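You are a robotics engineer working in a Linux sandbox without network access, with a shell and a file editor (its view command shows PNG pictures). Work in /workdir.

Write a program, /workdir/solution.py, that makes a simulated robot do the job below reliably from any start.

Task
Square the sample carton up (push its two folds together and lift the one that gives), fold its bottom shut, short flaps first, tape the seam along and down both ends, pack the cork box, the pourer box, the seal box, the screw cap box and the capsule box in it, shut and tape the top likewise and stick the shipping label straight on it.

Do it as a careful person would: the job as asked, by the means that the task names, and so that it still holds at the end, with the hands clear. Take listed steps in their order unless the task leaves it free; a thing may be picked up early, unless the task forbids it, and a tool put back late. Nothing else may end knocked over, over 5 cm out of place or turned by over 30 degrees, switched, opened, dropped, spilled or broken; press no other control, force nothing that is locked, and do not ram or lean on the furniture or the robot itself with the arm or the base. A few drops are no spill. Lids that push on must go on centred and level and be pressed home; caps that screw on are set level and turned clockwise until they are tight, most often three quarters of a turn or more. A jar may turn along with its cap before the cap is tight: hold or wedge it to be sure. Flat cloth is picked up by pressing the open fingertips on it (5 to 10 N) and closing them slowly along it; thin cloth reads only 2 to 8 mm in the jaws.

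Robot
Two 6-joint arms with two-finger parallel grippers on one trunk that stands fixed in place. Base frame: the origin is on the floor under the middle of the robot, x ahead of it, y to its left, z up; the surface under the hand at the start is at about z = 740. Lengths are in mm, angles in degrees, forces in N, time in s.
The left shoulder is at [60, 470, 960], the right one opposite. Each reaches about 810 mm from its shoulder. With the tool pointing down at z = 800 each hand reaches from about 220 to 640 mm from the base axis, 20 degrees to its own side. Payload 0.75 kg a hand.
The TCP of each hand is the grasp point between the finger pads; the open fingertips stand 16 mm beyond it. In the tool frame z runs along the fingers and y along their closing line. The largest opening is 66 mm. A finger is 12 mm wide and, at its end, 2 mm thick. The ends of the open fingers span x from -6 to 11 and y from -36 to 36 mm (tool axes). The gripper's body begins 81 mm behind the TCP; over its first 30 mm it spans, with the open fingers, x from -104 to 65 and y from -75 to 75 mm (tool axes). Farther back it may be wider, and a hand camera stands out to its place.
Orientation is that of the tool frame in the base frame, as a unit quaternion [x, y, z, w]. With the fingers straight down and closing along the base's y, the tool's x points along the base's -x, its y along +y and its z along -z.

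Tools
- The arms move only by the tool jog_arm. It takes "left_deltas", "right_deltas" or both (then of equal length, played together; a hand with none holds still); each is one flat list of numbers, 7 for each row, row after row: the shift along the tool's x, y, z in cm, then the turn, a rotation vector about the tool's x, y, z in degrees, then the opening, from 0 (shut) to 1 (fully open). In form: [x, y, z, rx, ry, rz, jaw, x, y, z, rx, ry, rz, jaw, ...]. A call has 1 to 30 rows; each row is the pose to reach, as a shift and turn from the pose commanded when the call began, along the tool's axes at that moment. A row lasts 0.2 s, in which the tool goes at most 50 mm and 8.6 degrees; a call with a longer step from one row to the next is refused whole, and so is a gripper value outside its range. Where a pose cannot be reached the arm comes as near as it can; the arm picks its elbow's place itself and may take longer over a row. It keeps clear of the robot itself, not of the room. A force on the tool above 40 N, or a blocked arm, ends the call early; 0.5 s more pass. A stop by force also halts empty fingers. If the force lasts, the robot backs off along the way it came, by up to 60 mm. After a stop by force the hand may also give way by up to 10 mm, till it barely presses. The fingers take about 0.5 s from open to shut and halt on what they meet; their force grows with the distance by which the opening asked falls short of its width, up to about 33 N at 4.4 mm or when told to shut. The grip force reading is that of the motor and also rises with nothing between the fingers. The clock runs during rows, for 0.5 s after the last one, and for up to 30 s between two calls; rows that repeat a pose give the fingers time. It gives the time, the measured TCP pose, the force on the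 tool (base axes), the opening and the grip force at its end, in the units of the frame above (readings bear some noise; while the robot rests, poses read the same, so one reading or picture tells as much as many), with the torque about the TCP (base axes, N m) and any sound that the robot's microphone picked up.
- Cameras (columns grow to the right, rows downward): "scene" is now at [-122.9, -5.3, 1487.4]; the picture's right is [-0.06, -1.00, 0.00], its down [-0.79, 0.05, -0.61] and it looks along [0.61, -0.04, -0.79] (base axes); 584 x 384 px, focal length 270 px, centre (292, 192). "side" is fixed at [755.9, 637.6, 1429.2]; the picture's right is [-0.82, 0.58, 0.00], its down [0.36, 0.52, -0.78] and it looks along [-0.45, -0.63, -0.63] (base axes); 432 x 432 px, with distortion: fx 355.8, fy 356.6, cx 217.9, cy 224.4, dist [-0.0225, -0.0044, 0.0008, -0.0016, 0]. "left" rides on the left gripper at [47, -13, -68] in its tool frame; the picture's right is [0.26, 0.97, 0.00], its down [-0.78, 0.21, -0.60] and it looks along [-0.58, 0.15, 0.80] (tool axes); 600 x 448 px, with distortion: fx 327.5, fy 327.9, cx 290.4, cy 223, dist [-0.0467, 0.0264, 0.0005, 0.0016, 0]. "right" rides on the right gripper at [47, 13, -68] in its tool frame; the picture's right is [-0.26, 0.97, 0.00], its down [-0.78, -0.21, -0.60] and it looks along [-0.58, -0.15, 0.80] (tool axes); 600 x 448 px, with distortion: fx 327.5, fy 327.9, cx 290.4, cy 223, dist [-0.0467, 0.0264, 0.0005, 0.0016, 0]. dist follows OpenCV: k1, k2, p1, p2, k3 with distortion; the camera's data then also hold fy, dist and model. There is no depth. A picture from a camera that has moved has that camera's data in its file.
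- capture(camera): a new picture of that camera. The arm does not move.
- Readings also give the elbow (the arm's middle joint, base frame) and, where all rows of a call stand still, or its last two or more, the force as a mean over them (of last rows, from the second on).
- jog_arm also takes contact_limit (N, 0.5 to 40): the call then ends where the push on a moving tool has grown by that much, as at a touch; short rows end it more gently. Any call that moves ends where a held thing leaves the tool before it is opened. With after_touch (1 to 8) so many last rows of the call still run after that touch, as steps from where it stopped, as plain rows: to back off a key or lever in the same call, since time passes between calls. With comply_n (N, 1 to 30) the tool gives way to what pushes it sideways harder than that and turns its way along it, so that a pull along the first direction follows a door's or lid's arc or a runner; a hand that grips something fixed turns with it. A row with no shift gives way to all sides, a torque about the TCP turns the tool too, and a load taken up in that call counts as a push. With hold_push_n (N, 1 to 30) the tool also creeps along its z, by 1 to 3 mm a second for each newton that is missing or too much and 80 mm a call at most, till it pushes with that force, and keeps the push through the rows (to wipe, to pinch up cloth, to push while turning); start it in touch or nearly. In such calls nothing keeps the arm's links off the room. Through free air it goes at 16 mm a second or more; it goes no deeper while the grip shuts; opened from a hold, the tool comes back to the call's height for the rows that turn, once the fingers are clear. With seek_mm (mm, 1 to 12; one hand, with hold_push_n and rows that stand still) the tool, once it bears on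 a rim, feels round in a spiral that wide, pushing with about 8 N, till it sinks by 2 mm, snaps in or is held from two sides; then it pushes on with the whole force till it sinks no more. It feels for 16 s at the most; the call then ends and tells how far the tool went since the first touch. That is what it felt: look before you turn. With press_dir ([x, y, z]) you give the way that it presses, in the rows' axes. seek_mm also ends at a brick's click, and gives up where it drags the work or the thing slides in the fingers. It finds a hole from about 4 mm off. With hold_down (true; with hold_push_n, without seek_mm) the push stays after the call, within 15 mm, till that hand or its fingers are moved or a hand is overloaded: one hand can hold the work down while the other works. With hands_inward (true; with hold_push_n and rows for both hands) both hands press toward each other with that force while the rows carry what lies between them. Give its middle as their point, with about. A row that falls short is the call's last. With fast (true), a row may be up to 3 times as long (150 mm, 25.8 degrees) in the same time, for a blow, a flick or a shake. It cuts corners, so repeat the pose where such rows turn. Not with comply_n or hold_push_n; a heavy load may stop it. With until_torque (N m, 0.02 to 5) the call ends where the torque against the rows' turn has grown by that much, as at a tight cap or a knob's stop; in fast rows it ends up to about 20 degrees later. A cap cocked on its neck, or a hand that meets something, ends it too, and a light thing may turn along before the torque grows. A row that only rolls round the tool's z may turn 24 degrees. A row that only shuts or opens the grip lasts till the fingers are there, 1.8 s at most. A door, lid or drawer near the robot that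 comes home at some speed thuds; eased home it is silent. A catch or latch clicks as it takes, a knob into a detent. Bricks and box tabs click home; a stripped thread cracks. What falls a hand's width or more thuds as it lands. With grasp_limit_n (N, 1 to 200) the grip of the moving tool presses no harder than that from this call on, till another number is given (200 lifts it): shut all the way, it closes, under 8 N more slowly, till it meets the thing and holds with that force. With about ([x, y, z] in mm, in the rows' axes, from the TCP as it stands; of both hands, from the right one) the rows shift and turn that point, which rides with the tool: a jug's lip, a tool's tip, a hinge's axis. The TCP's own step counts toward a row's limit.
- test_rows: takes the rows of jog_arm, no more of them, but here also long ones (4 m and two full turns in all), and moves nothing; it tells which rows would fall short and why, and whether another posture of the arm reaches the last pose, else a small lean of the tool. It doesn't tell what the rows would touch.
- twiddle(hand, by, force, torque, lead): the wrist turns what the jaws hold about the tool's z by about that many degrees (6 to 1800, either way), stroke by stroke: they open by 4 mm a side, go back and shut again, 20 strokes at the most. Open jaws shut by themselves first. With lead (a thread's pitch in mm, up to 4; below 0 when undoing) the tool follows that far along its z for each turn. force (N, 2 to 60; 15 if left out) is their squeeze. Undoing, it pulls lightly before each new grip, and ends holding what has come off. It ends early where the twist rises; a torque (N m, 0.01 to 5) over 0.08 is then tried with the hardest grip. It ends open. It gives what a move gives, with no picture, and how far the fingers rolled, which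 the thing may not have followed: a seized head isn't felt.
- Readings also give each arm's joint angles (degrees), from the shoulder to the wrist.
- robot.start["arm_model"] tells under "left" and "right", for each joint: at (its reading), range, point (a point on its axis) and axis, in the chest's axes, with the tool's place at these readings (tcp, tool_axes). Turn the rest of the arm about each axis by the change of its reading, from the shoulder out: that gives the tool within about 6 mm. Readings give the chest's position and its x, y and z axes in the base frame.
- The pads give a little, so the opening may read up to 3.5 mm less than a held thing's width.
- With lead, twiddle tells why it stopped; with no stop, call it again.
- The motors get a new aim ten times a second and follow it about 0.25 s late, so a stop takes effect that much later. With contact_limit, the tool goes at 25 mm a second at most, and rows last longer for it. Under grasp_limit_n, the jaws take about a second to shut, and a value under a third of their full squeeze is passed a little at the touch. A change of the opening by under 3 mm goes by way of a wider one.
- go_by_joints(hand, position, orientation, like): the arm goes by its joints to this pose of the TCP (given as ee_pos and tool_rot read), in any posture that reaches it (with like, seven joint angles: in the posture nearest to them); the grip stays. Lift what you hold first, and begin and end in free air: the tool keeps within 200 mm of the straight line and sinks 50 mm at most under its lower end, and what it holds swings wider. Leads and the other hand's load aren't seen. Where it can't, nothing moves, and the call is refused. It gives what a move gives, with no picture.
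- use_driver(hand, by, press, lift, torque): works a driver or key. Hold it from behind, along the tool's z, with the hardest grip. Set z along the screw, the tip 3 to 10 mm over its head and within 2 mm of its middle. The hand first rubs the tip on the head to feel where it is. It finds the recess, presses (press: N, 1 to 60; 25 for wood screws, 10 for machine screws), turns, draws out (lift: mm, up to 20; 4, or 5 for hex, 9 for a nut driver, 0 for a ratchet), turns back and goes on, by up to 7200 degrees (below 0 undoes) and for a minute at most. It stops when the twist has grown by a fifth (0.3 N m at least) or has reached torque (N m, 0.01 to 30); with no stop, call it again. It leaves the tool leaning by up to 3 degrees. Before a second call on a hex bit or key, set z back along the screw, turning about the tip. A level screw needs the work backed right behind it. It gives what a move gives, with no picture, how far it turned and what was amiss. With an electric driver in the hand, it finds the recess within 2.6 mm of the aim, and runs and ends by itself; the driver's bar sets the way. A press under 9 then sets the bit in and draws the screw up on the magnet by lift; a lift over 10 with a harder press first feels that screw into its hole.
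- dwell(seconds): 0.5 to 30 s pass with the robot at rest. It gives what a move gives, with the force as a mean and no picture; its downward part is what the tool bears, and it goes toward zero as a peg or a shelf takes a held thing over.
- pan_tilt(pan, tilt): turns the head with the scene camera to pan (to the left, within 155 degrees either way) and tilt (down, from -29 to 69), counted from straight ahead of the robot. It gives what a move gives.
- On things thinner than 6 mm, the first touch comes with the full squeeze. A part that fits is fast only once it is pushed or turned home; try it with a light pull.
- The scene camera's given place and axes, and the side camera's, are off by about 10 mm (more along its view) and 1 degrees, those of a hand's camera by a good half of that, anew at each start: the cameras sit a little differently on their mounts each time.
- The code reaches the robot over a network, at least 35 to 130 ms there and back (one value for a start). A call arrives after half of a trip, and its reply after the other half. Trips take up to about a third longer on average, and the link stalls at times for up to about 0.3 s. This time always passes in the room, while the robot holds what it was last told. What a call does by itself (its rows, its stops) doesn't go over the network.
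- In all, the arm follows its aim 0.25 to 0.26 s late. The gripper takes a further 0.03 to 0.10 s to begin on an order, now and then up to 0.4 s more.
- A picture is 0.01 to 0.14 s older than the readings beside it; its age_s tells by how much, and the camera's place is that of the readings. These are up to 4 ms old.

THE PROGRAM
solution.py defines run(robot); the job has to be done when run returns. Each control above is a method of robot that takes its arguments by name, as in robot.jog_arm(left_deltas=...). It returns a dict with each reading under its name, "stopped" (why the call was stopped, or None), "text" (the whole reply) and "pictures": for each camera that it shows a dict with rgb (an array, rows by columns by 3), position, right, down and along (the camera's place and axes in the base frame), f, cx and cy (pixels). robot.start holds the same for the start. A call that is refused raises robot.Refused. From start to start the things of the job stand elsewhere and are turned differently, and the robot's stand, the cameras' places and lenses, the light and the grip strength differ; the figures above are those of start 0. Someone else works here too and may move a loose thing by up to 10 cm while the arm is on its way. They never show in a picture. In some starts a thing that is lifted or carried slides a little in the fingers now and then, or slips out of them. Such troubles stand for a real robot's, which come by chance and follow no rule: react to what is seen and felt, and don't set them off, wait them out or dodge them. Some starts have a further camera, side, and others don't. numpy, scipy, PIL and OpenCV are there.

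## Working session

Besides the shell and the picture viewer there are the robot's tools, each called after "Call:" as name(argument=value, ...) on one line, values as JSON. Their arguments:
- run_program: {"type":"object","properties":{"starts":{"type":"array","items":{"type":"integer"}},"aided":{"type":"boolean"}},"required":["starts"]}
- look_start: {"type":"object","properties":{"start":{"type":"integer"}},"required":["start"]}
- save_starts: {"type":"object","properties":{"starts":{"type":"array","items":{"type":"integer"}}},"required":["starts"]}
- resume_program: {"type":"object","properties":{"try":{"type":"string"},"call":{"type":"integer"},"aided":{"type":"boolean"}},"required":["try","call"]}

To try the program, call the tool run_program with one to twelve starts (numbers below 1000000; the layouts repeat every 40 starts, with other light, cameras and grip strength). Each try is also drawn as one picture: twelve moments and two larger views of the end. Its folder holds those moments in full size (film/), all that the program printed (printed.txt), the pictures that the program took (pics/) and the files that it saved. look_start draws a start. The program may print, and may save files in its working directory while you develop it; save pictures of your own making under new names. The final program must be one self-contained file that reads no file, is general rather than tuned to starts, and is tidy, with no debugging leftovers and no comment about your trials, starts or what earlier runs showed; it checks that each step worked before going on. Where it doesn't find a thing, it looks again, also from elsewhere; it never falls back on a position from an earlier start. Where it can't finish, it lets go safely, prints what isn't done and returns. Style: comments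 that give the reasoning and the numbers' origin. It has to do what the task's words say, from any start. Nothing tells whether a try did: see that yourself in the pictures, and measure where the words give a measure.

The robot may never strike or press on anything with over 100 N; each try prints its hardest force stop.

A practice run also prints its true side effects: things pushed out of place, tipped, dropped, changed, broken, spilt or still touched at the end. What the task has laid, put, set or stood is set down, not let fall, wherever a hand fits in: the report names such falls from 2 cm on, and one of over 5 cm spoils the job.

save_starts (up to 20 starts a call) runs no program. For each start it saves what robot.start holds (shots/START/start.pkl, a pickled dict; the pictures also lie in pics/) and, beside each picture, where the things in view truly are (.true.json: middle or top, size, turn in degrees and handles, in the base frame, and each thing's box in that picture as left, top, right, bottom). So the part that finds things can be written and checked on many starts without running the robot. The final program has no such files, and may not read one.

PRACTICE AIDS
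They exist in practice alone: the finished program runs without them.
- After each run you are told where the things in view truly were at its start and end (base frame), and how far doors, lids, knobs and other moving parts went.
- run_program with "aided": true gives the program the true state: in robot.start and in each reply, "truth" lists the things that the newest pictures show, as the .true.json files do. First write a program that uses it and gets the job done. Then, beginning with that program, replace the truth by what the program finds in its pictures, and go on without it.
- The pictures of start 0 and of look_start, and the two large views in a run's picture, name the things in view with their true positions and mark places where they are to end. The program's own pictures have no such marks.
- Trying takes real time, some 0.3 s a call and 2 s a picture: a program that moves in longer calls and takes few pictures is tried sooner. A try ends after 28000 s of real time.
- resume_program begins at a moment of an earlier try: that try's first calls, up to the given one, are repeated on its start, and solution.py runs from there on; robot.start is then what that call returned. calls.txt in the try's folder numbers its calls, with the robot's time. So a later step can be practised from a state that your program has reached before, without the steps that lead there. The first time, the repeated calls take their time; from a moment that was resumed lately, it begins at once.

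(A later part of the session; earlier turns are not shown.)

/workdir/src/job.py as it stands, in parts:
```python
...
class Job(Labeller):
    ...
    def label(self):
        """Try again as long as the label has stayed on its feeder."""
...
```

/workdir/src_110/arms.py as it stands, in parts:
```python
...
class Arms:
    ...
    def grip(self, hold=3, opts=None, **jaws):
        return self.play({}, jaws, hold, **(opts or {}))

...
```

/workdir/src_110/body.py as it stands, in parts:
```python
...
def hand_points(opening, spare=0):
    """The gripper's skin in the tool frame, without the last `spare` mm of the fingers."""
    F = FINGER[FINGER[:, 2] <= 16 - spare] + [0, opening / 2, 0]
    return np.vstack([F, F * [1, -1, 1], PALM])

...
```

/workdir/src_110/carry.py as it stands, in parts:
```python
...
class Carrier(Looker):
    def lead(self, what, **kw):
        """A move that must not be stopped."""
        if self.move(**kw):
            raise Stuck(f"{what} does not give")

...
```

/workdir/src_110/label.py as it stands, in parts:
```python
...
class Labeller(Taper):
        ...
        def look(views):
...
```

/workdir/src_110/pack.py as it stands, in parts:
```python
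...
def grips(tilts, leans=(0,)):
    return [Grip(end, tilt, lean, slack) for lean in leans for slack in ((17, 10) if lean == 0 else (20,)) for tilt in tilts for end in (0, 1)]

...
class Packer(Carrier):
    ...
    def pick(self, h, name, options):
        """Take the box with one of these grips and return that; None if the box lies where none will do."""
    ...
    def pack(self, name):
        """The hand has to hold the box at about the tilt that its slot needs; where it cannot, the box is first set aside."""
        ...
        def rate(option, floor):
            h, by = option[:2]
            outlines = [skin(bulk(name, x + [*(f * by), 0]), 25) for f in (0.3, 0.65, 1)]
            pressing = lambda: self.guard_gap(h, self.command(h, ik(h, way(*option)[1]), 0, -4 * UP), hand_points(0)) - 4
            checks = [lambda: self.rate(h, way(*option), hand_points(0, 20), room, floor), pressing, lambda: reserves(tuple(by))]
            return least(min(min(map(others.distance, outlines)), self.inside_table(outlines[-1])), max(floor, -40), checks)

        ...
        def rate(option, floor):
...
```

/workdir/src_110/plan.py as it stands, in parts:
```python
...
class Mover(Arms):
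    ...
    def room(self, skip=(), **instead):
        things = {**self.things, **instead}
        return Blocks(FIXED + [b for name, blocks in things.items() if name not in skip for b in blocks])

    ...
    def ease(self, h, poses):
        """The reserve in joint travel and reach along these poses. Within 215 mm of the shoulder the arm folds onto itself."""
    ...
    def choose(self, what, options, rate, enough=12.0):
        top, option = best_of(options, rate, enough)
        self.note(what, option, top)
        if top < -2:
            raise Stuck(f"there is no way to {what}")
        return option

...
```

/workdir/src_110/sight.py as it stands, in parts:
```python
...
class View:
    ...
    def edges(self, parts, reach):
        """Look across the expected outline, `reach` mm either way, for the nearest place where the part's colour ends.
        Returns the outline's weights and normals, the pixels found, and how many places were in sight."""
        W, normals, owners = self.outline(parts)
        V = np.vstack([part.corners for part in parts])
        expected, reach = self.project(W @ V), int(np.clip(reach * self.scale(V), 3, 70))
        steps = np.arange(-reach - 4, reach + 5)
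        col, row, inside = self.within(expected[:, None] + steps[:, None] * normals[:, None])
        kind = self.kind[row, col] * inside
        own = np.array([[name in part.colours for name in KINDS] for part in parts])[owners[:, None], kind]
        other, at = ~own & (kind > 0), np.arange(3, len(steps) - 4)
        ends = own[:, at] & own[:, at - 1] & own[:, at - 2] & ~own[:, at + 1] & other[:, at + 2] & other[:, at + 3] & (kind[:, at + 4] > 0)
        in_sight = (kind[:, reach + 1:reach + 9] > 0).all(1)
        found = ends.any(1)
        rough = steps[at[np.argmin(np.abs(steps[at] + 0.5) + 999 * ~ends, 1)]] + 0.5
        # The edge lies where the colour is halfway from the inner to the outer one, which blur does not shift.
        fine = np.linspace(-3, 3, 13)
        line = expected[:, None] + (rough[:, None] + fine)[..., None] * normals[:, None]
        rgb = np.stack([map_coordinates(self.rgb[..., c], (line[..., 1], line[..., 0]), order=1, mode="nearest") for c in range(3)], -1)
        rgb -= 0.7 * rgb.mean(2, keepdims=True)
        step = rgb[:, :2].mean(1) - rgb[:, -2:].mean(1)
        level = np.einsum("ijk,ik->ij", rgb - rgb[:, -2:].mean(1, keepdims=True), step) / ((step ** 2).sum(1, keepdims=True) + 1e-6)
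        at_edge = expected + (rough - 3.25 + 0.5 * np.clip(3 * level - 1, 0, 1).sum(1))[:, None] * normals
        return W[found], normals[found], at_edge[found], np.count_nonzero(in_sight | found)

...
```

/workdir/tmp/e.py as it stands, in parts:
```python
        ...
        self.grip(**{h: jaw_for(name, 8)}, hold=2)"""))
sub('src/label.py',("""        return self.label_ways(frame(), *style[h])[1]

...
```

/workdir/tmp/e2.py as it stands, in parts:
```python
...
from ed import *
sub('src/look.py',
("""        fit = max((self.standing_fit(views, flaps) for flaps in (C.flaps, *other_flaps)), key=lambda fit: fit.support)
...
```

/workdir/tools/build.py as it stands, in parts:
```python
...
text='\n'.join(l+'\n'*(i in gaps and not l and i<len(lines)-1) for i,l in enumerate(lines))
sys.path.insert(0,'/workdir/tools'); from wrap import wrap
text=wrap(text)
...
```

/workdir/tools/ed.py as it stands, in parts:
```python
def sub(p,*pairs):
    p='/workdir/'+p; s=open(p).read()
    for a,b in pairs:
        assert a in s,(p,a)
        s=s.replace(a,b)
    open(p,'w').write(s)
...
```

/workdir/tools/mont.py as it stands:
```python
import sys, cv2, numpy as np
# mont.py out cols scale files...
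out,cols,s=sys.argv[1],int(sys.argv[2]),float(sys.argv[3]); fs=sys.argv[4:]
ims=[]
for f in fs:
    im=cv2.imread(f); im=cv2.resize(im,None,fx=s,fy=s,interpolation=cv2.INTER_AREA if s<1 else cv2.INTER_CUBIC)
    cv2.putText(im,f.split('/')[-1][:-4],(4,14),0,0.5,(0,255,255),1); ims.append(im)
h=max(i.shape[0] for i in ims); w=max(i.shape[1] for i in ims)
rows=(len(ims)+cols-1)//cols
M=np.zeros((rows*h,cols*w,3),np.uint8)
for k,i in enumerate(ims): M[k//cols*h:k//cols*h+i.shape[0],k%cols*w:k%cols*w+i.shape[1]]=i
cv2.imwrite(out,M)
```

View /workdir/tmp/a.png

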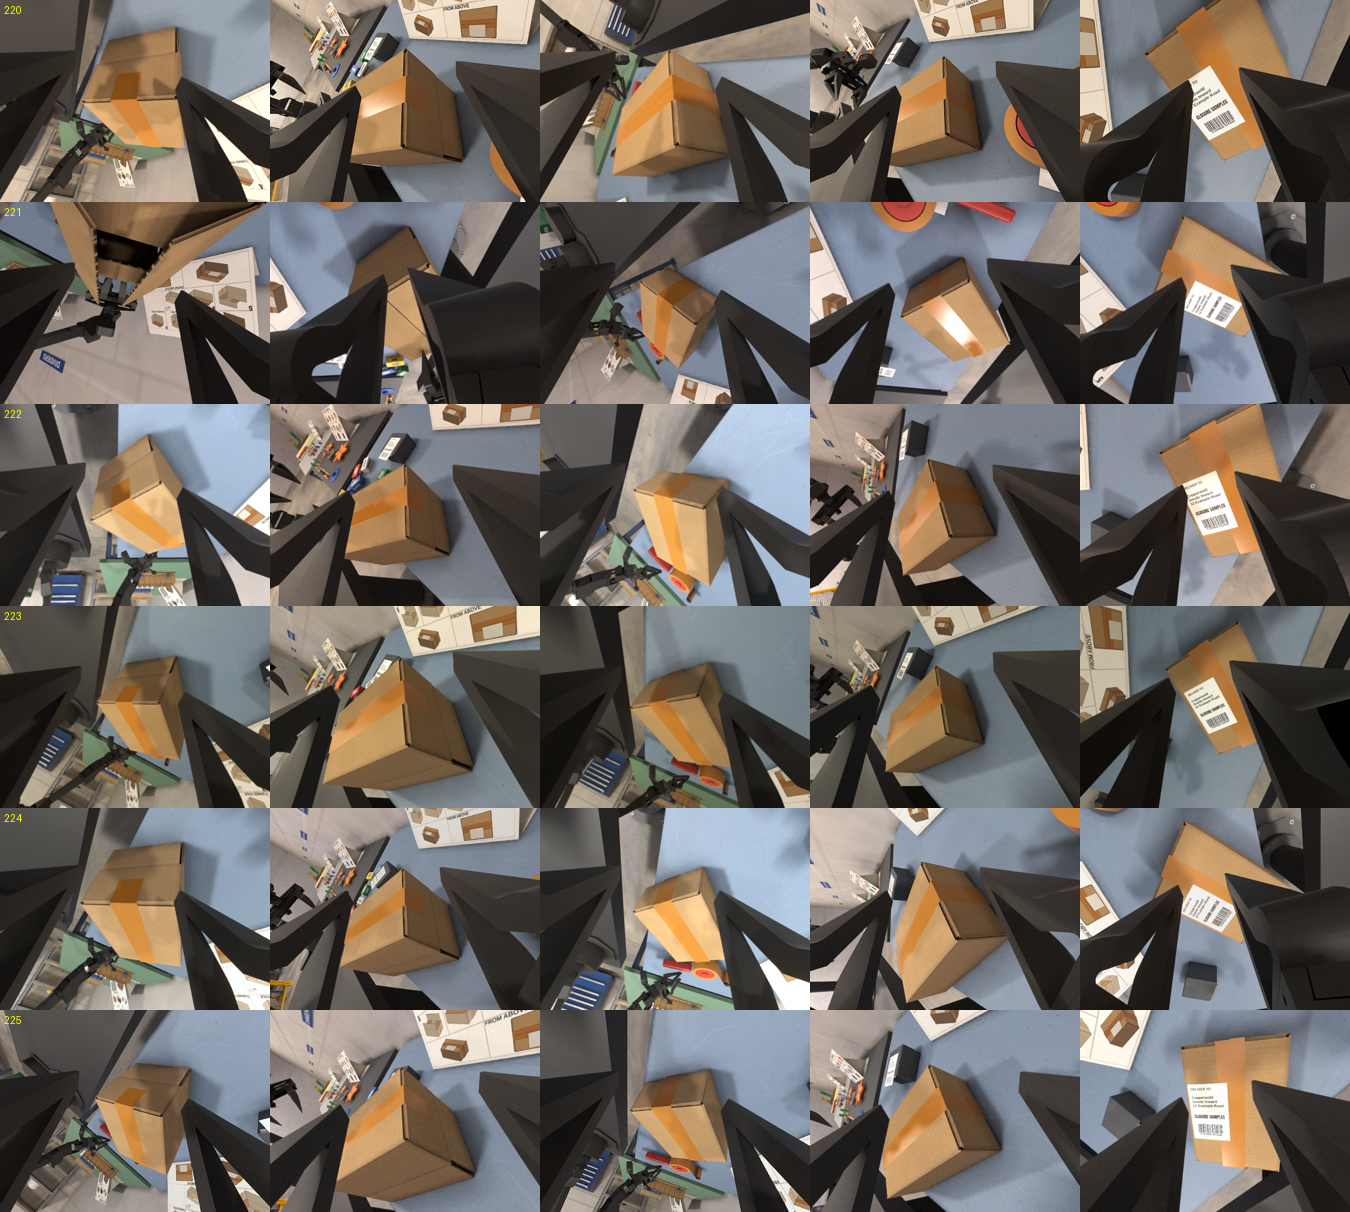

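View /workdir/tmp/b.png

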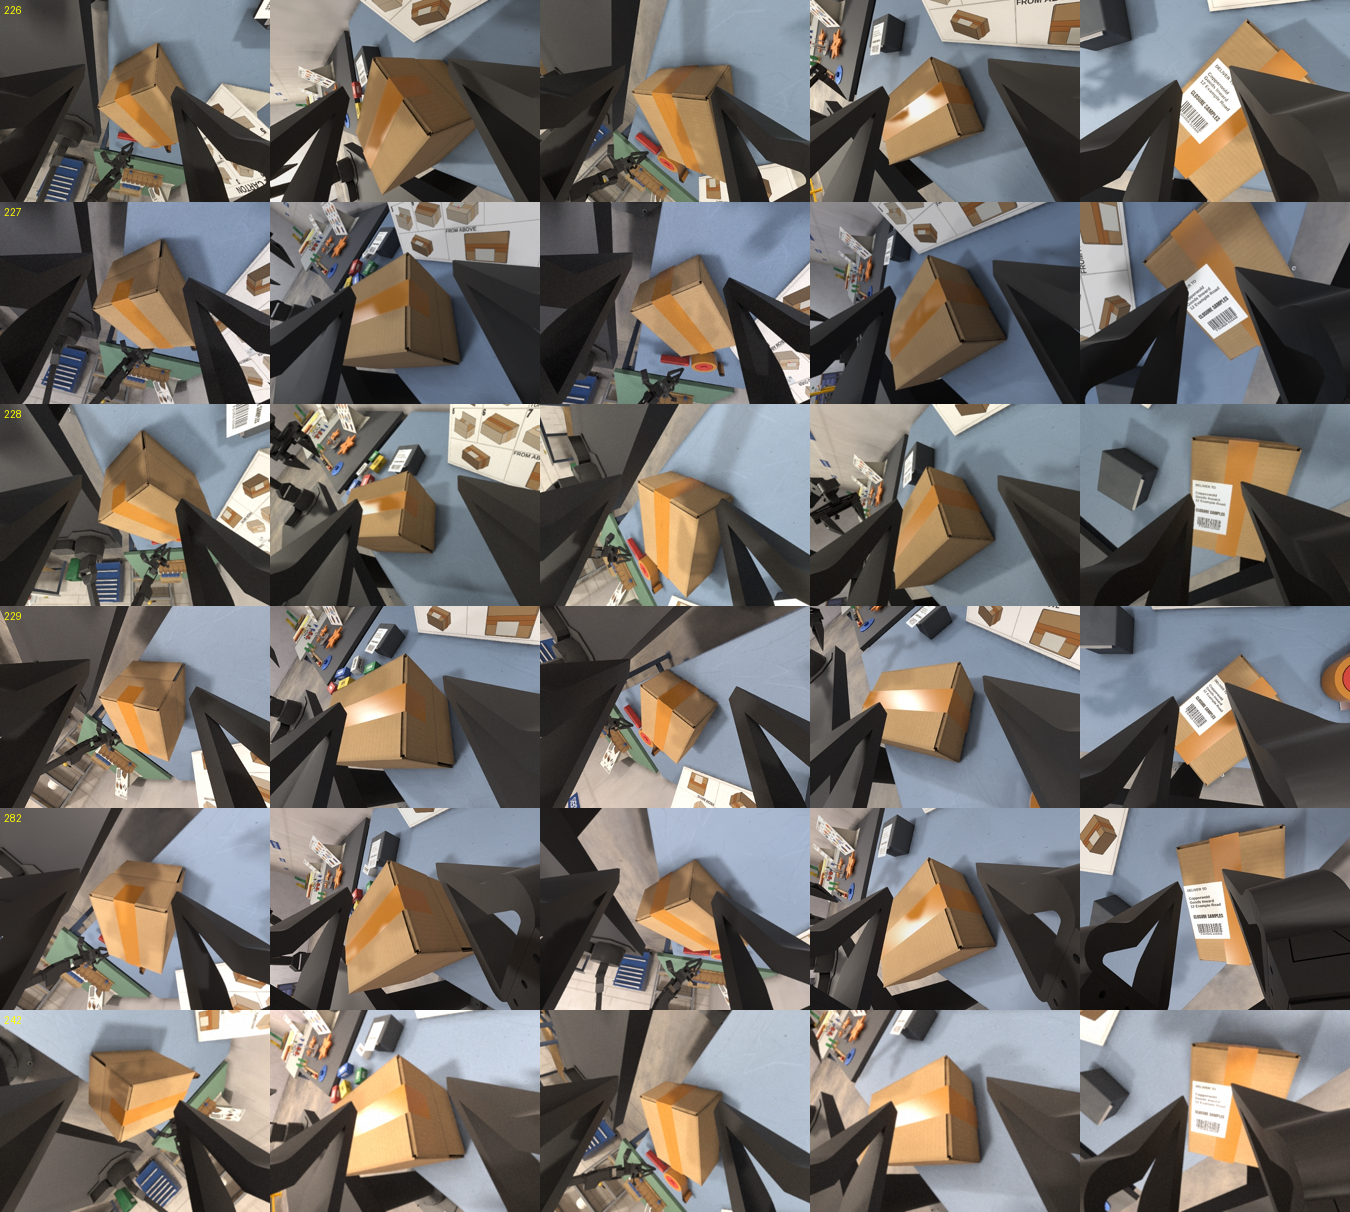

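```bash
cd /workdir && ls runs/110_start221/pics | grep png | awk -F_ '$1>300 && $1<330' | tr '\n' ' '; grep -v "jog_arm$\|capture$" runs/110_start222/calls.txt | head -20; ls runs/110_start222/; ls runs/110_start222/pics | grep png | awk -F_ '$1>60 && $1<190' | tr '\n' ' '; sed -n 1,152p src/pack.py
```

```text
312_scene.png 313_right.png 315_scene.png 318_left.png 322_right.png 323_scene.png 324_scene.png 329_scene.png 3 1.6 s pan_tilt
calls.txt
film
film.png
pics
printed.txt
solution.py
061_right.png 065_right.png 070_left.png 072_left.png 074_scene.png 078_scene.png 079_left.png 091_scene.png 092_left.png 095_scene.png 096_left.png 107_scene.png 108_left.png 113_scene.png 114_left.png 116_scene.png 117_left.png 122_scene.png 123_left.png 135_scene.png 136_left.png 143_scene.png 144_left.png 145_right.png 148_scene.png 149_left.png 150_right.png 158_scene.png 159_left.png 160_right.png 185_scene.png 186_left.png 187_right.png from carry import *
from functools import cache

# ---- The small boxes ----

# The boxes stand on the short bottom flaps.
FLOOR = CARD + 3.5
BOX_WEIGHT = 1.0
# The jaws' rail is 152 mm wide and the carton 170, so the hand can only work near the seam's line: the boxes go lengthwise,
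# two of them on others (78 and 76 mm high, under the 94 of the walls), and the hand rolls to set them off the middle.
# A slot: u of the box's middle; v of the edge that lands first; the side toward which the box lies from that edge; what it
# stands on; and the hand's tilt that mostly suits.
Slot = namedtuple("Slot", "u v side under tilt")
SLOTS = {"cork": Slot(56, -25, 1, None, 30), "pourer": Slot(61, -24, 1, "cork", 30), "seal": Slot(-51, 30, 1, None, 0),
         "screw cap": Slot(-50, -6, -1, None, 0), "capsule": Slot(-49, -7, -1, "screw cap", 0)}
# end: which way round; tilt along the box and lean across it; slack: how much wider than the box the jaws open.
Grip = namedtuple("Grip", "end tilt lean slack", defaults=(0, 17))

def grips(tilts, leans=(0,)):
    return [Grip(end, tilt, lean, slack) for lean in leans for slack in ((17, 10) if lean == 0 else (20,)) for tilt in tilts for end in (0, 1)]

ANY_GRIP = grips((0, 15, -15, 30, -30, 42, -42, 52, -52), (0, 12, -12, 22, -22))

def grip_on_box(name, tilt, lean=0):
    """The TCP in the box's frame: across its width, 5 mm under its top, which leaves the most of the fingers' length free."""
    return pose([0, 0, BOXES[name][2] / 2 - 5 - abs(lean) / 4], rx(np.radians(lean)) @ aimed(0, 90 - tilt))

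def jaw_for(name, slack):
    return min(1.0, (BOXES[name][1] + slack) / 66)

def pick_way(name, x, grip):
    T = on_table(x, BOXES[name][2] / 2) @ pose([0, 0, 0], yawed(180 * grip.end)) @ grip_on_box(name, grip.tilt, grip.lean)
    return [shifted(T, 55 * UP), shifted(T, 20 * UP), T]

def in_slot(C, name, roll, reverse):
    slot, (_, width, height) = SLOTS[name], BOXES[name]
    edge = C.T @ pose([slot.u, slot.v, FLOOR + (BOXES[slot.under][2] if slot.under else 0) - C.rim], rx(np.radians(slot.side * roll)))
    return edge @ pose([0, slot.side * width / 2, height / 2], yawed(180 * reverse))

def slot_way(C, name, tilt, roll, reverse, lean):
    """From 3 mm over the slot up to above the flaps. On the way the hand leans toward its own end, which spares reach."""
    T = shifted(in_slot(C, name, roll, reverse) @ grip_on_box(name, tilt), 3 * UP)
    rise = TABLE + UPRIGHT + FLAP + 55 + lean / 2 - T[2, 3]
    leans = -lean * np.array([0, 0, 0, 0, 0.15, 0.35, 0.55, 0.8, 1])
    return [shifted(swung(T, T[:3, 3], C.v, a), z * UP - 1.6 * a * C.u) for z, a in zip(np.linspace(0, rise, 9), leans)]

class OutOfReach(Exception):
    """None of the grips asked for will do."""

class Packer(Carrier):
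    def __init__(self, robot):
        super().__init__(robot)
        self.holding = {}  # hand -> the box in it and the way by which it was taken

    def slot_plan(self, name, C):
        """The reserve, the hand's tilt and its way into the box's slot. The walls are taken thick, so no point slips through them."""
        walls = [(C.hinge(k) @ pose([0, -25, FLAP - 100]), [LENGTH + 100, 50, 200]) for k in range(4)]
        room = Blocks(FIXED + walls + [(in_slot(C, n, 0, 0), BOXES[n]) for n in list(BOXES)[:list(BOXES).index(name)]])
        hand, best = hand_points(BOXES[name][1] + 8), (-2, None, None)
        for tilt, reverse, lean, roll in product((0, 8, 26, 33, 40, -8), (0, 1), (0, 12, 24, 36), range(0, 33, 3)):
            way = slot_way(C, name, tilt, roll, reverse, lean)
            value = self.rate("left", way, hand, room, best[0] + 0.4)
            if value > best[0] + 0.4:
                box = skin([(inv(grip_on_box(name, tilt)), BOXES[name])], 35)
                value = min(value, *(room.distance(apply(T, box)) for T in way[1:]))
            if value > best[0] + 0.4:
                best = (value, tilt, way)
        return best

    def best_grip(self, h, name, x, options, room, enough=6):
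        return best_of(options, lambda grip, floor: self.rate(h, pick_way(name, x, grip), hand_points(66 * jaw_for(name, grip.slack)), room, floor), enough)

    def check_hold(self, h, name):
        """The pads give by about 2 mm."""
        if abs(self.opening(h) - (BOXES[name][1] - 2)) > 5:
            raise Stuck(f"the {name} box is not in the jaws")

    def pick(self, h, name, options):
        """Take the box with one of these grips and return that; None if the box lies where none will do."""
        chosen = [None]

        def plan():
            value, chosen[0] = self.best_grip(h, name, self.where[name], options, self.room([name]))
            self.note("pick " + name, chosen[0], value)
            if value < -1:
                raise OutOfReach
            jaws[h] = jaw_for(name, chosen[0].slack)
            return {h: pick_way(name, self.where[name], chosen[0])}

        try:
            jaws = {}
            way = self.approach(plan, jaws, lambda: on_table(self.where[name]), lambda views: self.follow(name, h, views))[h]
        except OutOfReach:
            return None
        self.lead(f"the way to the {name} box", **{h: way}, step=14)
        self.grip(**{h: 0.0}, hold=4)
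        self.check_hold(h, name)
        self.held[h], self.load[h] = skin([(inv(grip_on_box(name, chosen[0].tilt)), BOXES[name])], 30), (BOX_WEIGHT, np.zeros(3))
        self.holding[h] = name, way
        del self.things[name]
        self.lead(f"the {name} box", **{h: way[0]}, step=20)
        return chosen[0]

    def release(self, h, name, way):
        """Lower the box along the way (given from its end), let go and come back."""
        self.go(h, way[-1])
        self.settle(h, tol=1.5)
        self.check_hold(h, name)
        self.watch("over")
        self.move(**{h: way[-2::-1]}, step=22)
        self.watch("down")
        self.held[h], self.load[h] = np.zeros((0, 3)), None
        del self.holding[h]
        self.grip(**{h: jaw_for(name, 8)}, hold=2)
        self.lead(f"the {name} box", **{h: way[1:]}, step=30)

    def in_carton(self, name, view):
        """Whether the box's colour shows inside the carton's mouth."""
        P = apply(self.carton.T, corners(range(-115, 116, 5), range(-80, 81, 5), [0]))
        return np.isin(view.kinds_at(P), [KINDS.index(kind) for kind in BOX_COLOURS[name]]).sum() > 12

    def pack(self, name):
        """The hand has to hold the box at about the tilt that its slot needs; where it cannot, the box is first set aside."""
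        for _ in range(4):
            _, tilt, way = self.slot_plan(name, self.carton)
            if not way:
                raise Stuck(f"the left hand cannot reach the {name} box's place")
            grip = self.pick("left", name, grips([tilt + off for off in (0, -6, 6, -12, 12)]))
            if grip:
                break
            self.stage(name)
        else:
            raise Stuck(f"the {name} box cannot be taken")
        C, dip = self.carton, BOXES[name][0] / 2 * sind(abs(grip.tilt - tilt))
        # The scene camera alone is less exact than what is known, but it tells if the carton has been moved.
        if (self.spot_carton([self.view("scene")]) or 0) < 10:
            self.place(C)
        self.release("left", name, [shifted(self.carton.T @ inv(C.T) @ T, dip * UP) for T in way])
        if any(self.in_carton(name, view) for view in self.glance("left")):
            del self.where[name]
        else:
            self.retrieve(name)
        if name in self.where:
            raise Stuck(f"the {name} box has fallen beside the carton")

    def retrieve(self, name):
        """Look for a box that has left the hand: in the carton, and then on the table."""
        if self.carton and self.carton.rim == UPRIGHT and self.in_carton(name, self.peek("left", self.carton.at(0, 0, 0), faces=[0.55 * UP])):
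            del self.where[name]
        else:
            self.seek(name, "left")
```

View /workdir/runs/110_start222/film.png

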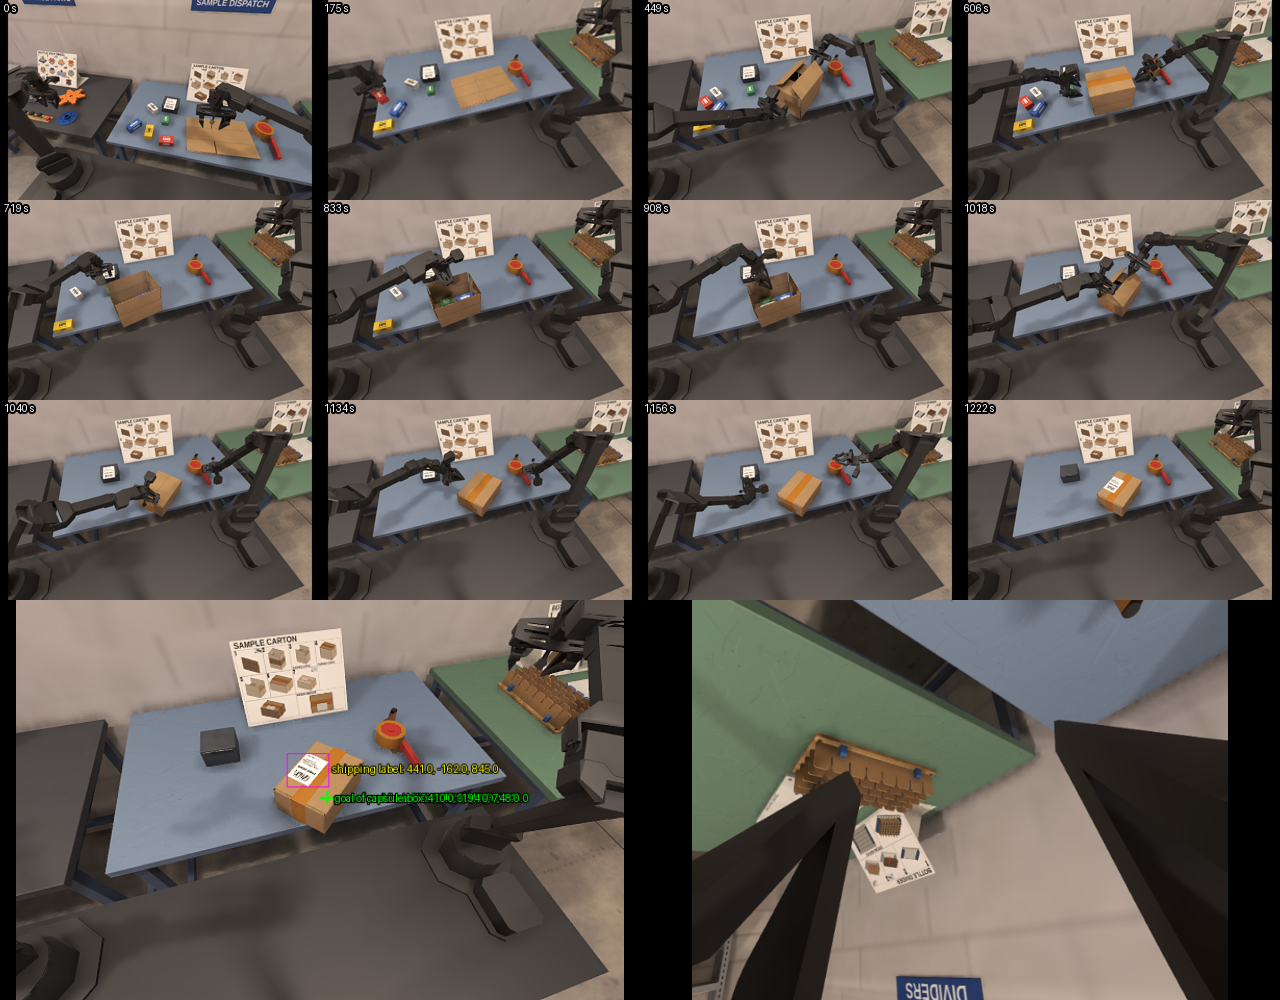

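```bash
cd /workdir && awk '$2>700 && $2<835' runs/110_start222/calls.txt | tr '\n' ';' | sed 's/ s jog_arm/j/g; s/ s capture/c/g'; echo; ls runs/110_start222/pics | grep png | awk -F_ '$1>400 && $1<480' | tr '\n' ' '; P=runs/110_start222/pics; python tools/mont.py tmp/m.png 4 0.55 runs/110_start221/pics/318_left.png runs/110_start221/pics/322_right.png $(ls $P/*.png | awk -F'[/_]' '$5>408 && $5<462' | head -14)
```

```text
385 701.8j;386 701.9c;387 702.0c;388 718.3j;389 719.3j;390 719.4c;391 719.5c;392 721.3j;393 723.7j;394 726.2j;395 732.9j;396 735.0j;397 736.5j;398 736.5c;399 755.6j;400 758.6j;401 759.4j;402 759.5c;403 759.6c;404 761.4j;405 764.4j;406 766.7j;407 773.4j;408 775.6j;409 777.0j;410 777.1c;411 785.0j;412 786.0j;413 786.9j;414 787.9j;415 788.0c;416 788.1c;417 789.9j;418 791.7j;419 792.8j;420 803.5j;421 804.4j;422 805.4j;423 806.4j;424 807.6j;425 808.7j;426 809.9j;427 810.0c;428 810.1c;429 812.3j;430 813.3j;431 813.3c;432 813.4c;433 815.2j;434 817.0j;435 818.2j;436 818.3c;437 823.1j;438 824.0j;439 825.0j;440 826.0j;441 829.8j;442 830.9j;443 833.4j;444 833.5c;445 833.6c;
403_scene.png 404_left.png 408_scene.png 416_scene.png 417_left.png 420_scene.png 421_left.png 428_scene.png 432_scene.png 433_left.png 440_scene.png 445_scene.png 446_left.png 457_scene.png 458_left.png 461_scene.png 462_left.png 466_scene.png 474_scene.png 475_left.png 479_scene.png 
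```

View /workdir/tmp/m.png

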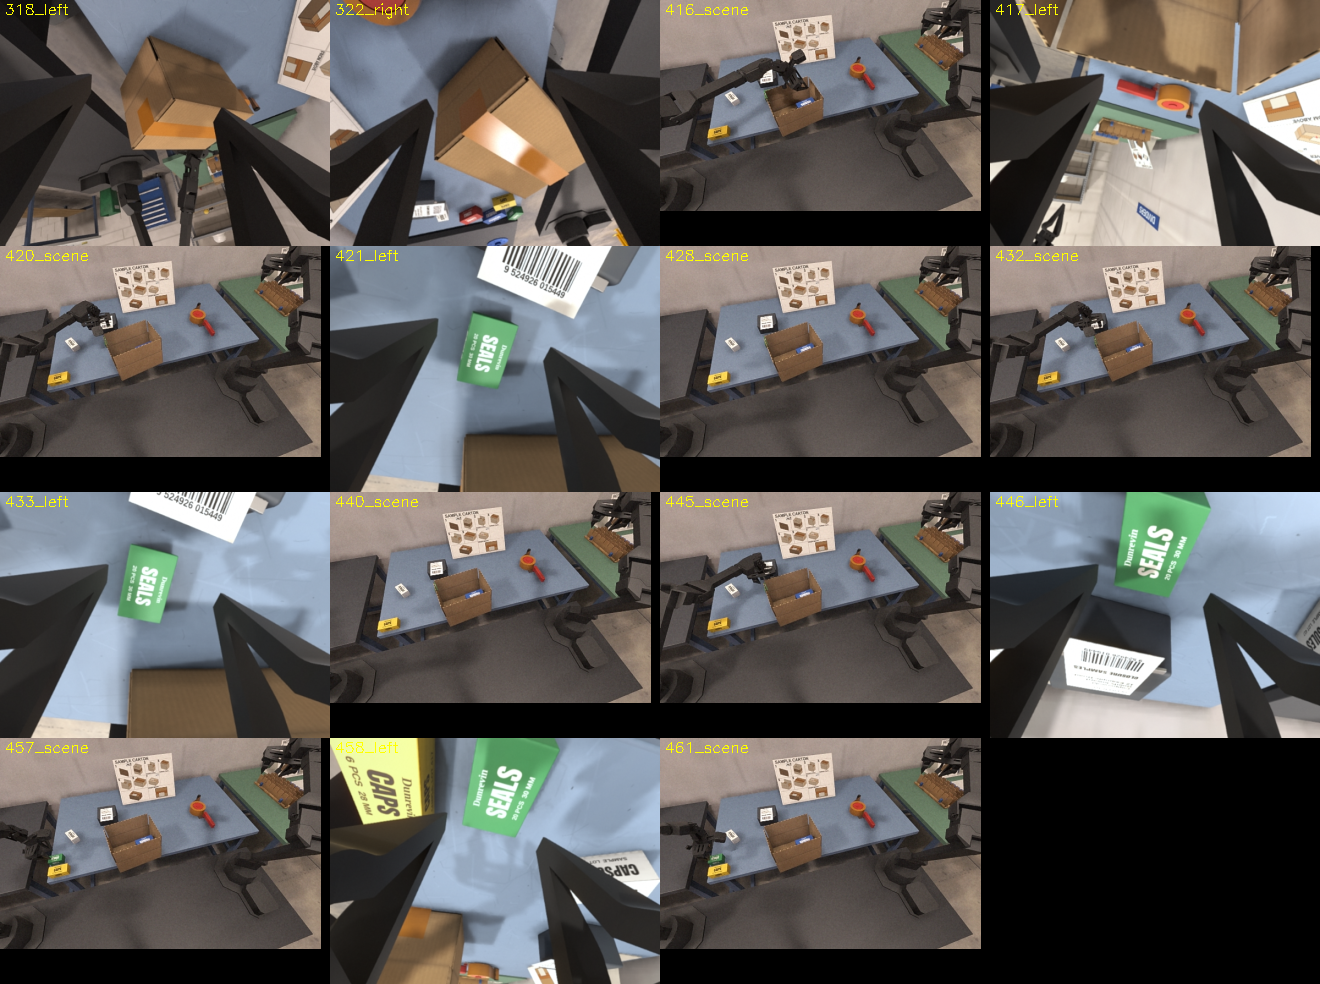

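```bash
cd /workdir && export OMP_NUM_THREADS=1 OPENBLAS_NUM_THREADS=1 && cat > tmp/e3.py <<'EOF'
import sys; sys.path.insert(0,'/workdir/tools')
from ed import *
sub('src/pack.py',
("""the way by which it was taken
""","""the way by which it was taken
        self.balked = set()  # the boxes at which a hand was stopped
"""),
("""        self.lead(f"the way to the {name} box", **{h: way}, step=14)
""","""        self.balked.add(name)
        self.lead(f"the way to the {name} box", **{h: way}, step=14)
        self.balked.remove(name)
"""),
('''needs; where it cannot, the box is first set aside."""''','''needs; where it cannot, or has been stopped trying, the
        box is first set aside with whichever grip has the most room."""'''),
("""            grip = self.pick("left", name, grips([tilt""","""            grip = name not in self.balked and self.pick("left", name, grips([tilt"""))
EOF
python tmp/e3.py; sed -n '/def awkward/,$p' src/pack.py; cat src/head.txt; cat tools/wrap.py; python tools/build.py tmp/sol.py; awk 'length>130' tmp/sol.py | wc -l
```

```text
    def awkward(self, name):
        """Whether the box lies where the carton or the hands have to go, or where the left hand won't get it for packing."""
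        later = self.room(["flat carton", *BOXES], carton=self.packing.blocks())
        return Blocks(self.things[name]).distance(self.keep_out) < 6 or self.best_grip("left", name, self.where[name], ANY_GRIP, later, 3)[0] < 3

    def clear(self):
        """Set aside the boxes that lie awkwardly, the easiest to take first."""
        for _ in range(10):
            names = [name for name in BOXES if name in self.where and self.awkward(name)]
            if not names:
                return
            self.stage(max(names, key=lambda name: min(6, self.best_grip("left", name, self.where[name], ANY_GRIP, self.room([name]))[0]) + self.where[name][1] / 1e3))
        raise Stuck("there is no room for the boxes")
"""Squares a flat carton, shuts and tapes its bottom, packs five boxes in it, shuts and tapes its top and labels it.

The arms are soft and their readings are some degrees off, so the program first calibrates them and the cameras on the flat
carton's outline, and then sends each pose with the sag and the wanted push added in. Every way is checked beforehand against
the joints' ranges and a model of the things on the table. Each thing is looked at again just before it is touched, and each
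step is checked afterwards, by the jaws' opening, by how far the hands lag, or in pictures. A step that fails raises Stuck;
the hands then let go, the program looks how things lie and begins that step again.

Lengths are in mm, forces in N and angles in degrees, but joint angles (q) are in radians. Poses are 4 x 4 matrices in the
base frame. A place on the table is (x, y, yaw). The sizes of the things were measured on them; those of the robot are from
its description unless a comment says otherwise.
"""
"""wrap(text): break long lines inside brackets, refill long comments and docstrings; the AST stays the same"""
import ast,io,re,textwrap,tokenize
LIMIT=130
def tokens(text): return list(tokenize.generate_tokens(io.StringIO(text).readline))
def refill(text):
    lines=text.split('\n'); out=[]; i=0
    while i<len(lines):
        m=re.match(r'(\s*)# (?!----)',lines[i])
        if not m: out.append(lines[i]); i+=1; continue
        j=i
        while j<len(lines) and lines[j].startswith(m.group(0)): j+=1
        block=lines[i:j]
        if max(map(len,block))>LIMIT: block=textwrap.wrap(' '.join(l[len(m.group(0)):] for l in block),LIMIT,initial_indent=m.group(0),subsequent_indent=m.group(0),break_on_hyphens=False)
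        out+=block; i=j
    text='\n'.join(out); lines=text.split('\n')
    docs=[n.body[0] for n in ast.walk(ast.parse(text)) if isinstance(n,(ast.Module,ast.FunctionDef,ast.ClassDef)) and ast.get_docstring(n)]
    for d in sorted(docs,key=lambda d:-d.lineno):
        block=lines[d.lineno-1:d.end_lineno]
        if max(map(len,block))<=LIMIT: continue
        ind=' '*d.col_offset; tail=block[-1].strip()=='"""'
        paras='\n'.join(l.strip() for l in block[:len(block)-tail]).split('\n\n')
        new=[]
        for p in paras: new+=textwrap.wrap(p.replace('\n',' '),LIMIT,initial_indent=ind,subsequent_indent=ind,break_on_hyphens=False)+['']
        lines[d.lineno-1:d.end_lineno]=new[:-1]+[ind+'"""']*tail
    return '\n'.join(lines)
def candidates(text,row):
    """(cost, column of the break, indent) for this line"""
    stack=[]; out=[]; prev=None; depth_f=0; lam=[]; line=text.split('\n')[row-1]; base=len(line)-len(line.lstrip()); stmt=0
    for t in tokens(text):
        if t.start[0]>row: break
        if t.type==getattr(tokenize,'FSTRING_START',-1): depth_f+=1
        inside=depth_f>(t.type==getattr(tokenize,'FSTRING_START',-1))
        if t.type==getattr(tokenize,'FSTRING_END',-1): depth_f-=1
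        if inside: prev=t; continue
        if prev is None or prev.type in (tokenize.NEWLINE,tokenize.INDENT,tokenize.DEDENT) or (prev.type==tokenize.NL and not stack): stmt=t.start[1]
        if t.start[0]==row and stack and prev.end[0]==row and t.type not in (tokenize.NL,tokenize.COMMENT) and t.string not in ')]}':
            spaced=t.start[1]>prev.end[1]
            kind=0 if t.string=='for' else 1 if prev.string==',' and not stack[-1][1] else 2 if t.string in ('if','else','or','and') else 5 if spaced and t.string in '+-' and prev.string not in (',','=',':') and prev.type!=tokenize.OP or spaced and t.string in '+-' and prev.string in ')]' else None
            if prev.string in '([{' and prev.type==tokenize.OP: out.append((len(stack)*6+22,t.start[1],stmt+4 if len(stack)==1 else max(base,stmt)+4))
            elif kind is not None: out.append((len(stack)*6+kind*2,t.start[1],stack[-1][0]))
        if t.type==tokenize.OP and t.string in '([{': stack.append([t.end[1],False])
        elif t.type==tokenize.OP and t.string in ')]}': stack.pop()
        elif stack and t.string in ('for','lambda'): stack[-1][1]=True
        elif stack and t.string in ('in',':'): stack[-1][1]=False
        prev=t
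    return out
def wrap(text):
    before=text; text=refill(text); same=ast.dump(ast.parse(text)); skip=set()
    while True:
        lines=text.split('\n'); row=next((i+1 for i,l in enumerate(lines) if len(l)>LIMIT and l not in skip),None)
        if not row: break
        l=lines[row-1]; a=row
        while a>1 and (lines[a-1][:1] in (' ','') ): a-=1
        opts=[(cost+(12+(ind+len(l)-col-LIMIT)/4 if ind+len(l)-col>LIMIT else 0)+max(0,ind-70)/3+abs(LIMIT-15-col)/25,col,ind) for cost,col,ind in candidates('\n'.join(lines[a-1:]),row-a+1) if col<=LIMIT+1 and ind<col-6]
        if not opts: skip.add(l); continue
        _,col,ind=min(opts)
        lines[row-1:row]=[l[:col].rstrip(),' '*ind+l[col:]]; text='\n'.join(lines)
    assert ast.dump(ast.parse(text))==same
    for l in skip: print('long:',l.strip()[:150])
    return text
2765 lines
0
```

```bash
cd /workdir && grep -n -B1 -A3 '[(\[{]$' tmp/sol.py | head -230
```

```text
779-        other, at = ~own & (kind > 0), np.arange(3, len(steps) - 4)
780:        ends = own[:, at] & own[:, at - 1] & own[:, at - 2] & ~own[:, at + 1] & other[:, at + 2] & other[:, at + 3] & (
781-            kind[:, at + 4] > 0)
782-        in_sight = (kind[:, reach + 1:reach + 9] > 0).all(1)
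783-        found = ends.any(1)
--
906-Thing = namedtuple("Thing", "parts area yaws around", defaults=((),))
907:THINGS = {
908-    "flat carton": Thing(cardboard(lying_blocks(2)), ((200, 640), (-400, 120)), np.arange(-150, -29, 4)),
909-    "leaflet": Thing([Part(("white", "grey", *CARDBOARD),
910-                           np.array([[x, y, z] for x, z in ((0, 0), (32, 60), (35, 66)) for y in (-210, 210)]), loose=(4, 5))],
--
1161-        for k in range(6):
1162:            target = known[:2] if k < 2 and known is not None else rng.uniform(
1163-                [max(x0, 280), max(y0, -100 if h == "left" else -700)], [min(x1, 560), min(y1, 380)])
1164-            if self.spot(name, [self.peek(h, [*target, TABLE + 20], (280, 460)), self.view("scene")]) is not None:
1165-                return
--
2475-        options = [(azimuth, pitch, roll) for azimuth in (160, 135, 110) for pitch in (55, 45) for roll in (0, 180)]
2476:        style = self.choose("press the label", options, lambda o, floor: min(self.ease("right", [tip(-47, 0, *o)]), self.rate(
2477-            "right", [tip(40, 25, *o)], hand_points(33), self.room(), floor, self.goal["left"])))
2478-        press = lambda u: [Stop(tip(u, 12, *style), FREE), tip(u, 5, *style), Stop(push=-6 * UP)]
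2479-        self.go("right", tip(42, 35, *style), jaw=0.5)
```

```bash
cd /workdir && export OMP_NUM_THREADS=1 OPENBLAS_NUM_THREADS=1 && grep -n "ends = own" -B8 -A3 src/sight.py | cut -c1-190 && cat > tmp/e4.py <<'EOF'
import sys; sys.path.insert(0,'/workdir/tools')
from ed import *
sub('src/pack.py',("with whichever grip has the most room.","with an easier grip."))
sub('src/sight.py',("""        ends = own[:, at] & own[:, at - 1] & own[:, at - 2] & ~own[:, at + 1] & other[:, at + 2] & other[:, at + 3] & (kind[:, at + 4] > 0)
""","""        ends = own[:, at - 2] & own[:, at - 1] & own[:, at] & ~own[:, at + 1]
        ends &= other[:, at + 2] & other[:, at + 3] & (kind[:, at + 4] > 0)
"""))
sub('src/look.py',("""        for k in range(6):
            target = known[:2] if k < 2 and known is not None else rng.uniform([max(x0, 280), max(y0, -100 if h == "left" else -700)], [min(x1, 560), min(y1, 380)])
""","""        viewable = [max(x0, 280), max(y0, -100 if h == "left" else -700)], [min(x1, 560), min(y1, 380)]
        for k in range(6):
            target = known[:2] if k < 2 and known is not None else rng.uniform(*viewable)
"""))
sub('src/label.py',("""        style = self.choose("press the label", options, lambda o, floor: min(self.ease("right", [tip(-47, 0, *o)]), self.rate(
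            "right", [tip(40, 25, *o)], hand_points(33), self.room(), floor, self.goal["left"])))
""","""        beside_left = lambda o, floor: self.rate("right", [tip(40, 25, *o)], hand_points(33), self.room(), floor, self.goal["left"])
        style = self.choose("press the label", options, lambda o, floor: min(self.ease("right", [tip(-47, 0, *o)]), beside_left(o, floor)))
"""))
EOF
python tmp/e4.py; python tools/build.py tmp/sol.py; grep -n -B1 -E '^ {62,}\S' tmp/sol.py | cut -c1-140 | head -120; grep -n -i -E "#.*(start [0-9]|trial|run [0-9]|earlier|debug|todo)|import pickle|open\(" tmp/sol.py
```

```text
137-        W, normals, owners = self.outline(parts)
138-        V = np.vstack([part.corners for part in parts])
139-        expected, reach = self.project(W @ V), int(np.clip(reach * self.scale(V), 3, 70))
140-        steps = np.arange(-reach - 4, reach + 5)
141-        col, row, inside = self.within(expected[:, None] + steps[:, None] * normals[:, None])
142-        kind = self.kind[row, col] * inside
143-        own = np.array([[name in part.colours for name in KINDS] for part in parts])[owners[:, None], kind]
144-        other, at = ~own & (kind > 0), np.arange(3, len(steps) - 4)
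145:        ends = own[:, at] & own[:, at - 1] & own[:, at - 2] & ~own[:, at + 1] & other[:, at + 2] & other[:, at + 3] & (kind[:, at + 4] > 0)
146-        in_sight = (kind[:, reach + 1:reach + 9] > 0).all(1)
147-        found = ends.any(1)
148-        rough = steps[at[np.argmin(np.abs(steps[at] + 0.5) + 999 * ~ends, 1)]] + 0.5
2767 lines
278-        return fk(h, q - self.offset[h] + self.trim[h] + borne + give(h, q, push,
279:                                                                      self.point[h]) + way * (RUB + 0.42 * np.abs(borne)))
--
1176-        _, patches, stats, _ = cv2.connectedComponentsWithStats(cv2.morphologyEx(blue.astype(np.uint8), cv2.MORPH_OPEN,
1177:                                                                                 np.ones((3, 3))))
--
1428-        return best_of(options, lambda grip, floor: self.rate(h, pick_way(name, x, grip),
1429:                                                              hand_points(66 * jaw_for(name, grip.slack)), room, floor), enough)
--
1506-        if self.carton and self.carton.rim == UPRIGHT and self.in_carton(name, self.peek("left", self.carton.at(0, 0, 0),
1507:                                                                                         faces=[0.55 * UP])):
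--
1595-        return Blocks(self.things[name]).distance(self.keep_out) < 6 or self.best_grip("left", name, self.where[name],
1596:                                                                                       ANY_GRIP, later, 3)[0] < 3
--
1604-            self.stage(max(names, key=lambda name: min(6, self.best_grip("left", name, self.where[name], ANY_GRIP,
1605:                                                                         self.room([name]))[0]) + self.where[name][1] / 1e3))
--
1710-        return best_of(RAISE_STYLES[h], lambda style, floor: self.rate(h, poses_of(raise_way(F, self.folding, h, style, angle)),
1711:                                                                       hand_points(66 * CLASP[h]), room, floor))
--
2564-        return self.rate_carries(self.packing_carries(x), min(self.inside_table(C.at(0, -40, 0)),
2565:                                                              (612 - np.hypot(*(x[:2] - SHOULDER["left"][:2]))) / 3), floor)
--
2570-        self.taping = Carton(*self.choose("tape the carton", near(370, -190, -49, range(-15, 46, 15), range(-20, 41, 10),
2571:                                                                  range(-6, 7, 3)), self.rate_taping, 10), BOTTOM_UP)
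2572-        self.folding = Carton(*self.choose("fold the carton", near(360, -130, -90, range(-30, 61, 15), range(-30, 31, 15),
2573:                                                                   (-5, 0, 5)), self.rate_folding, 10), BOTTOM_UP)
1766:    def crack_open(self, height):
1813:        opened = self.crack_open(height)
```

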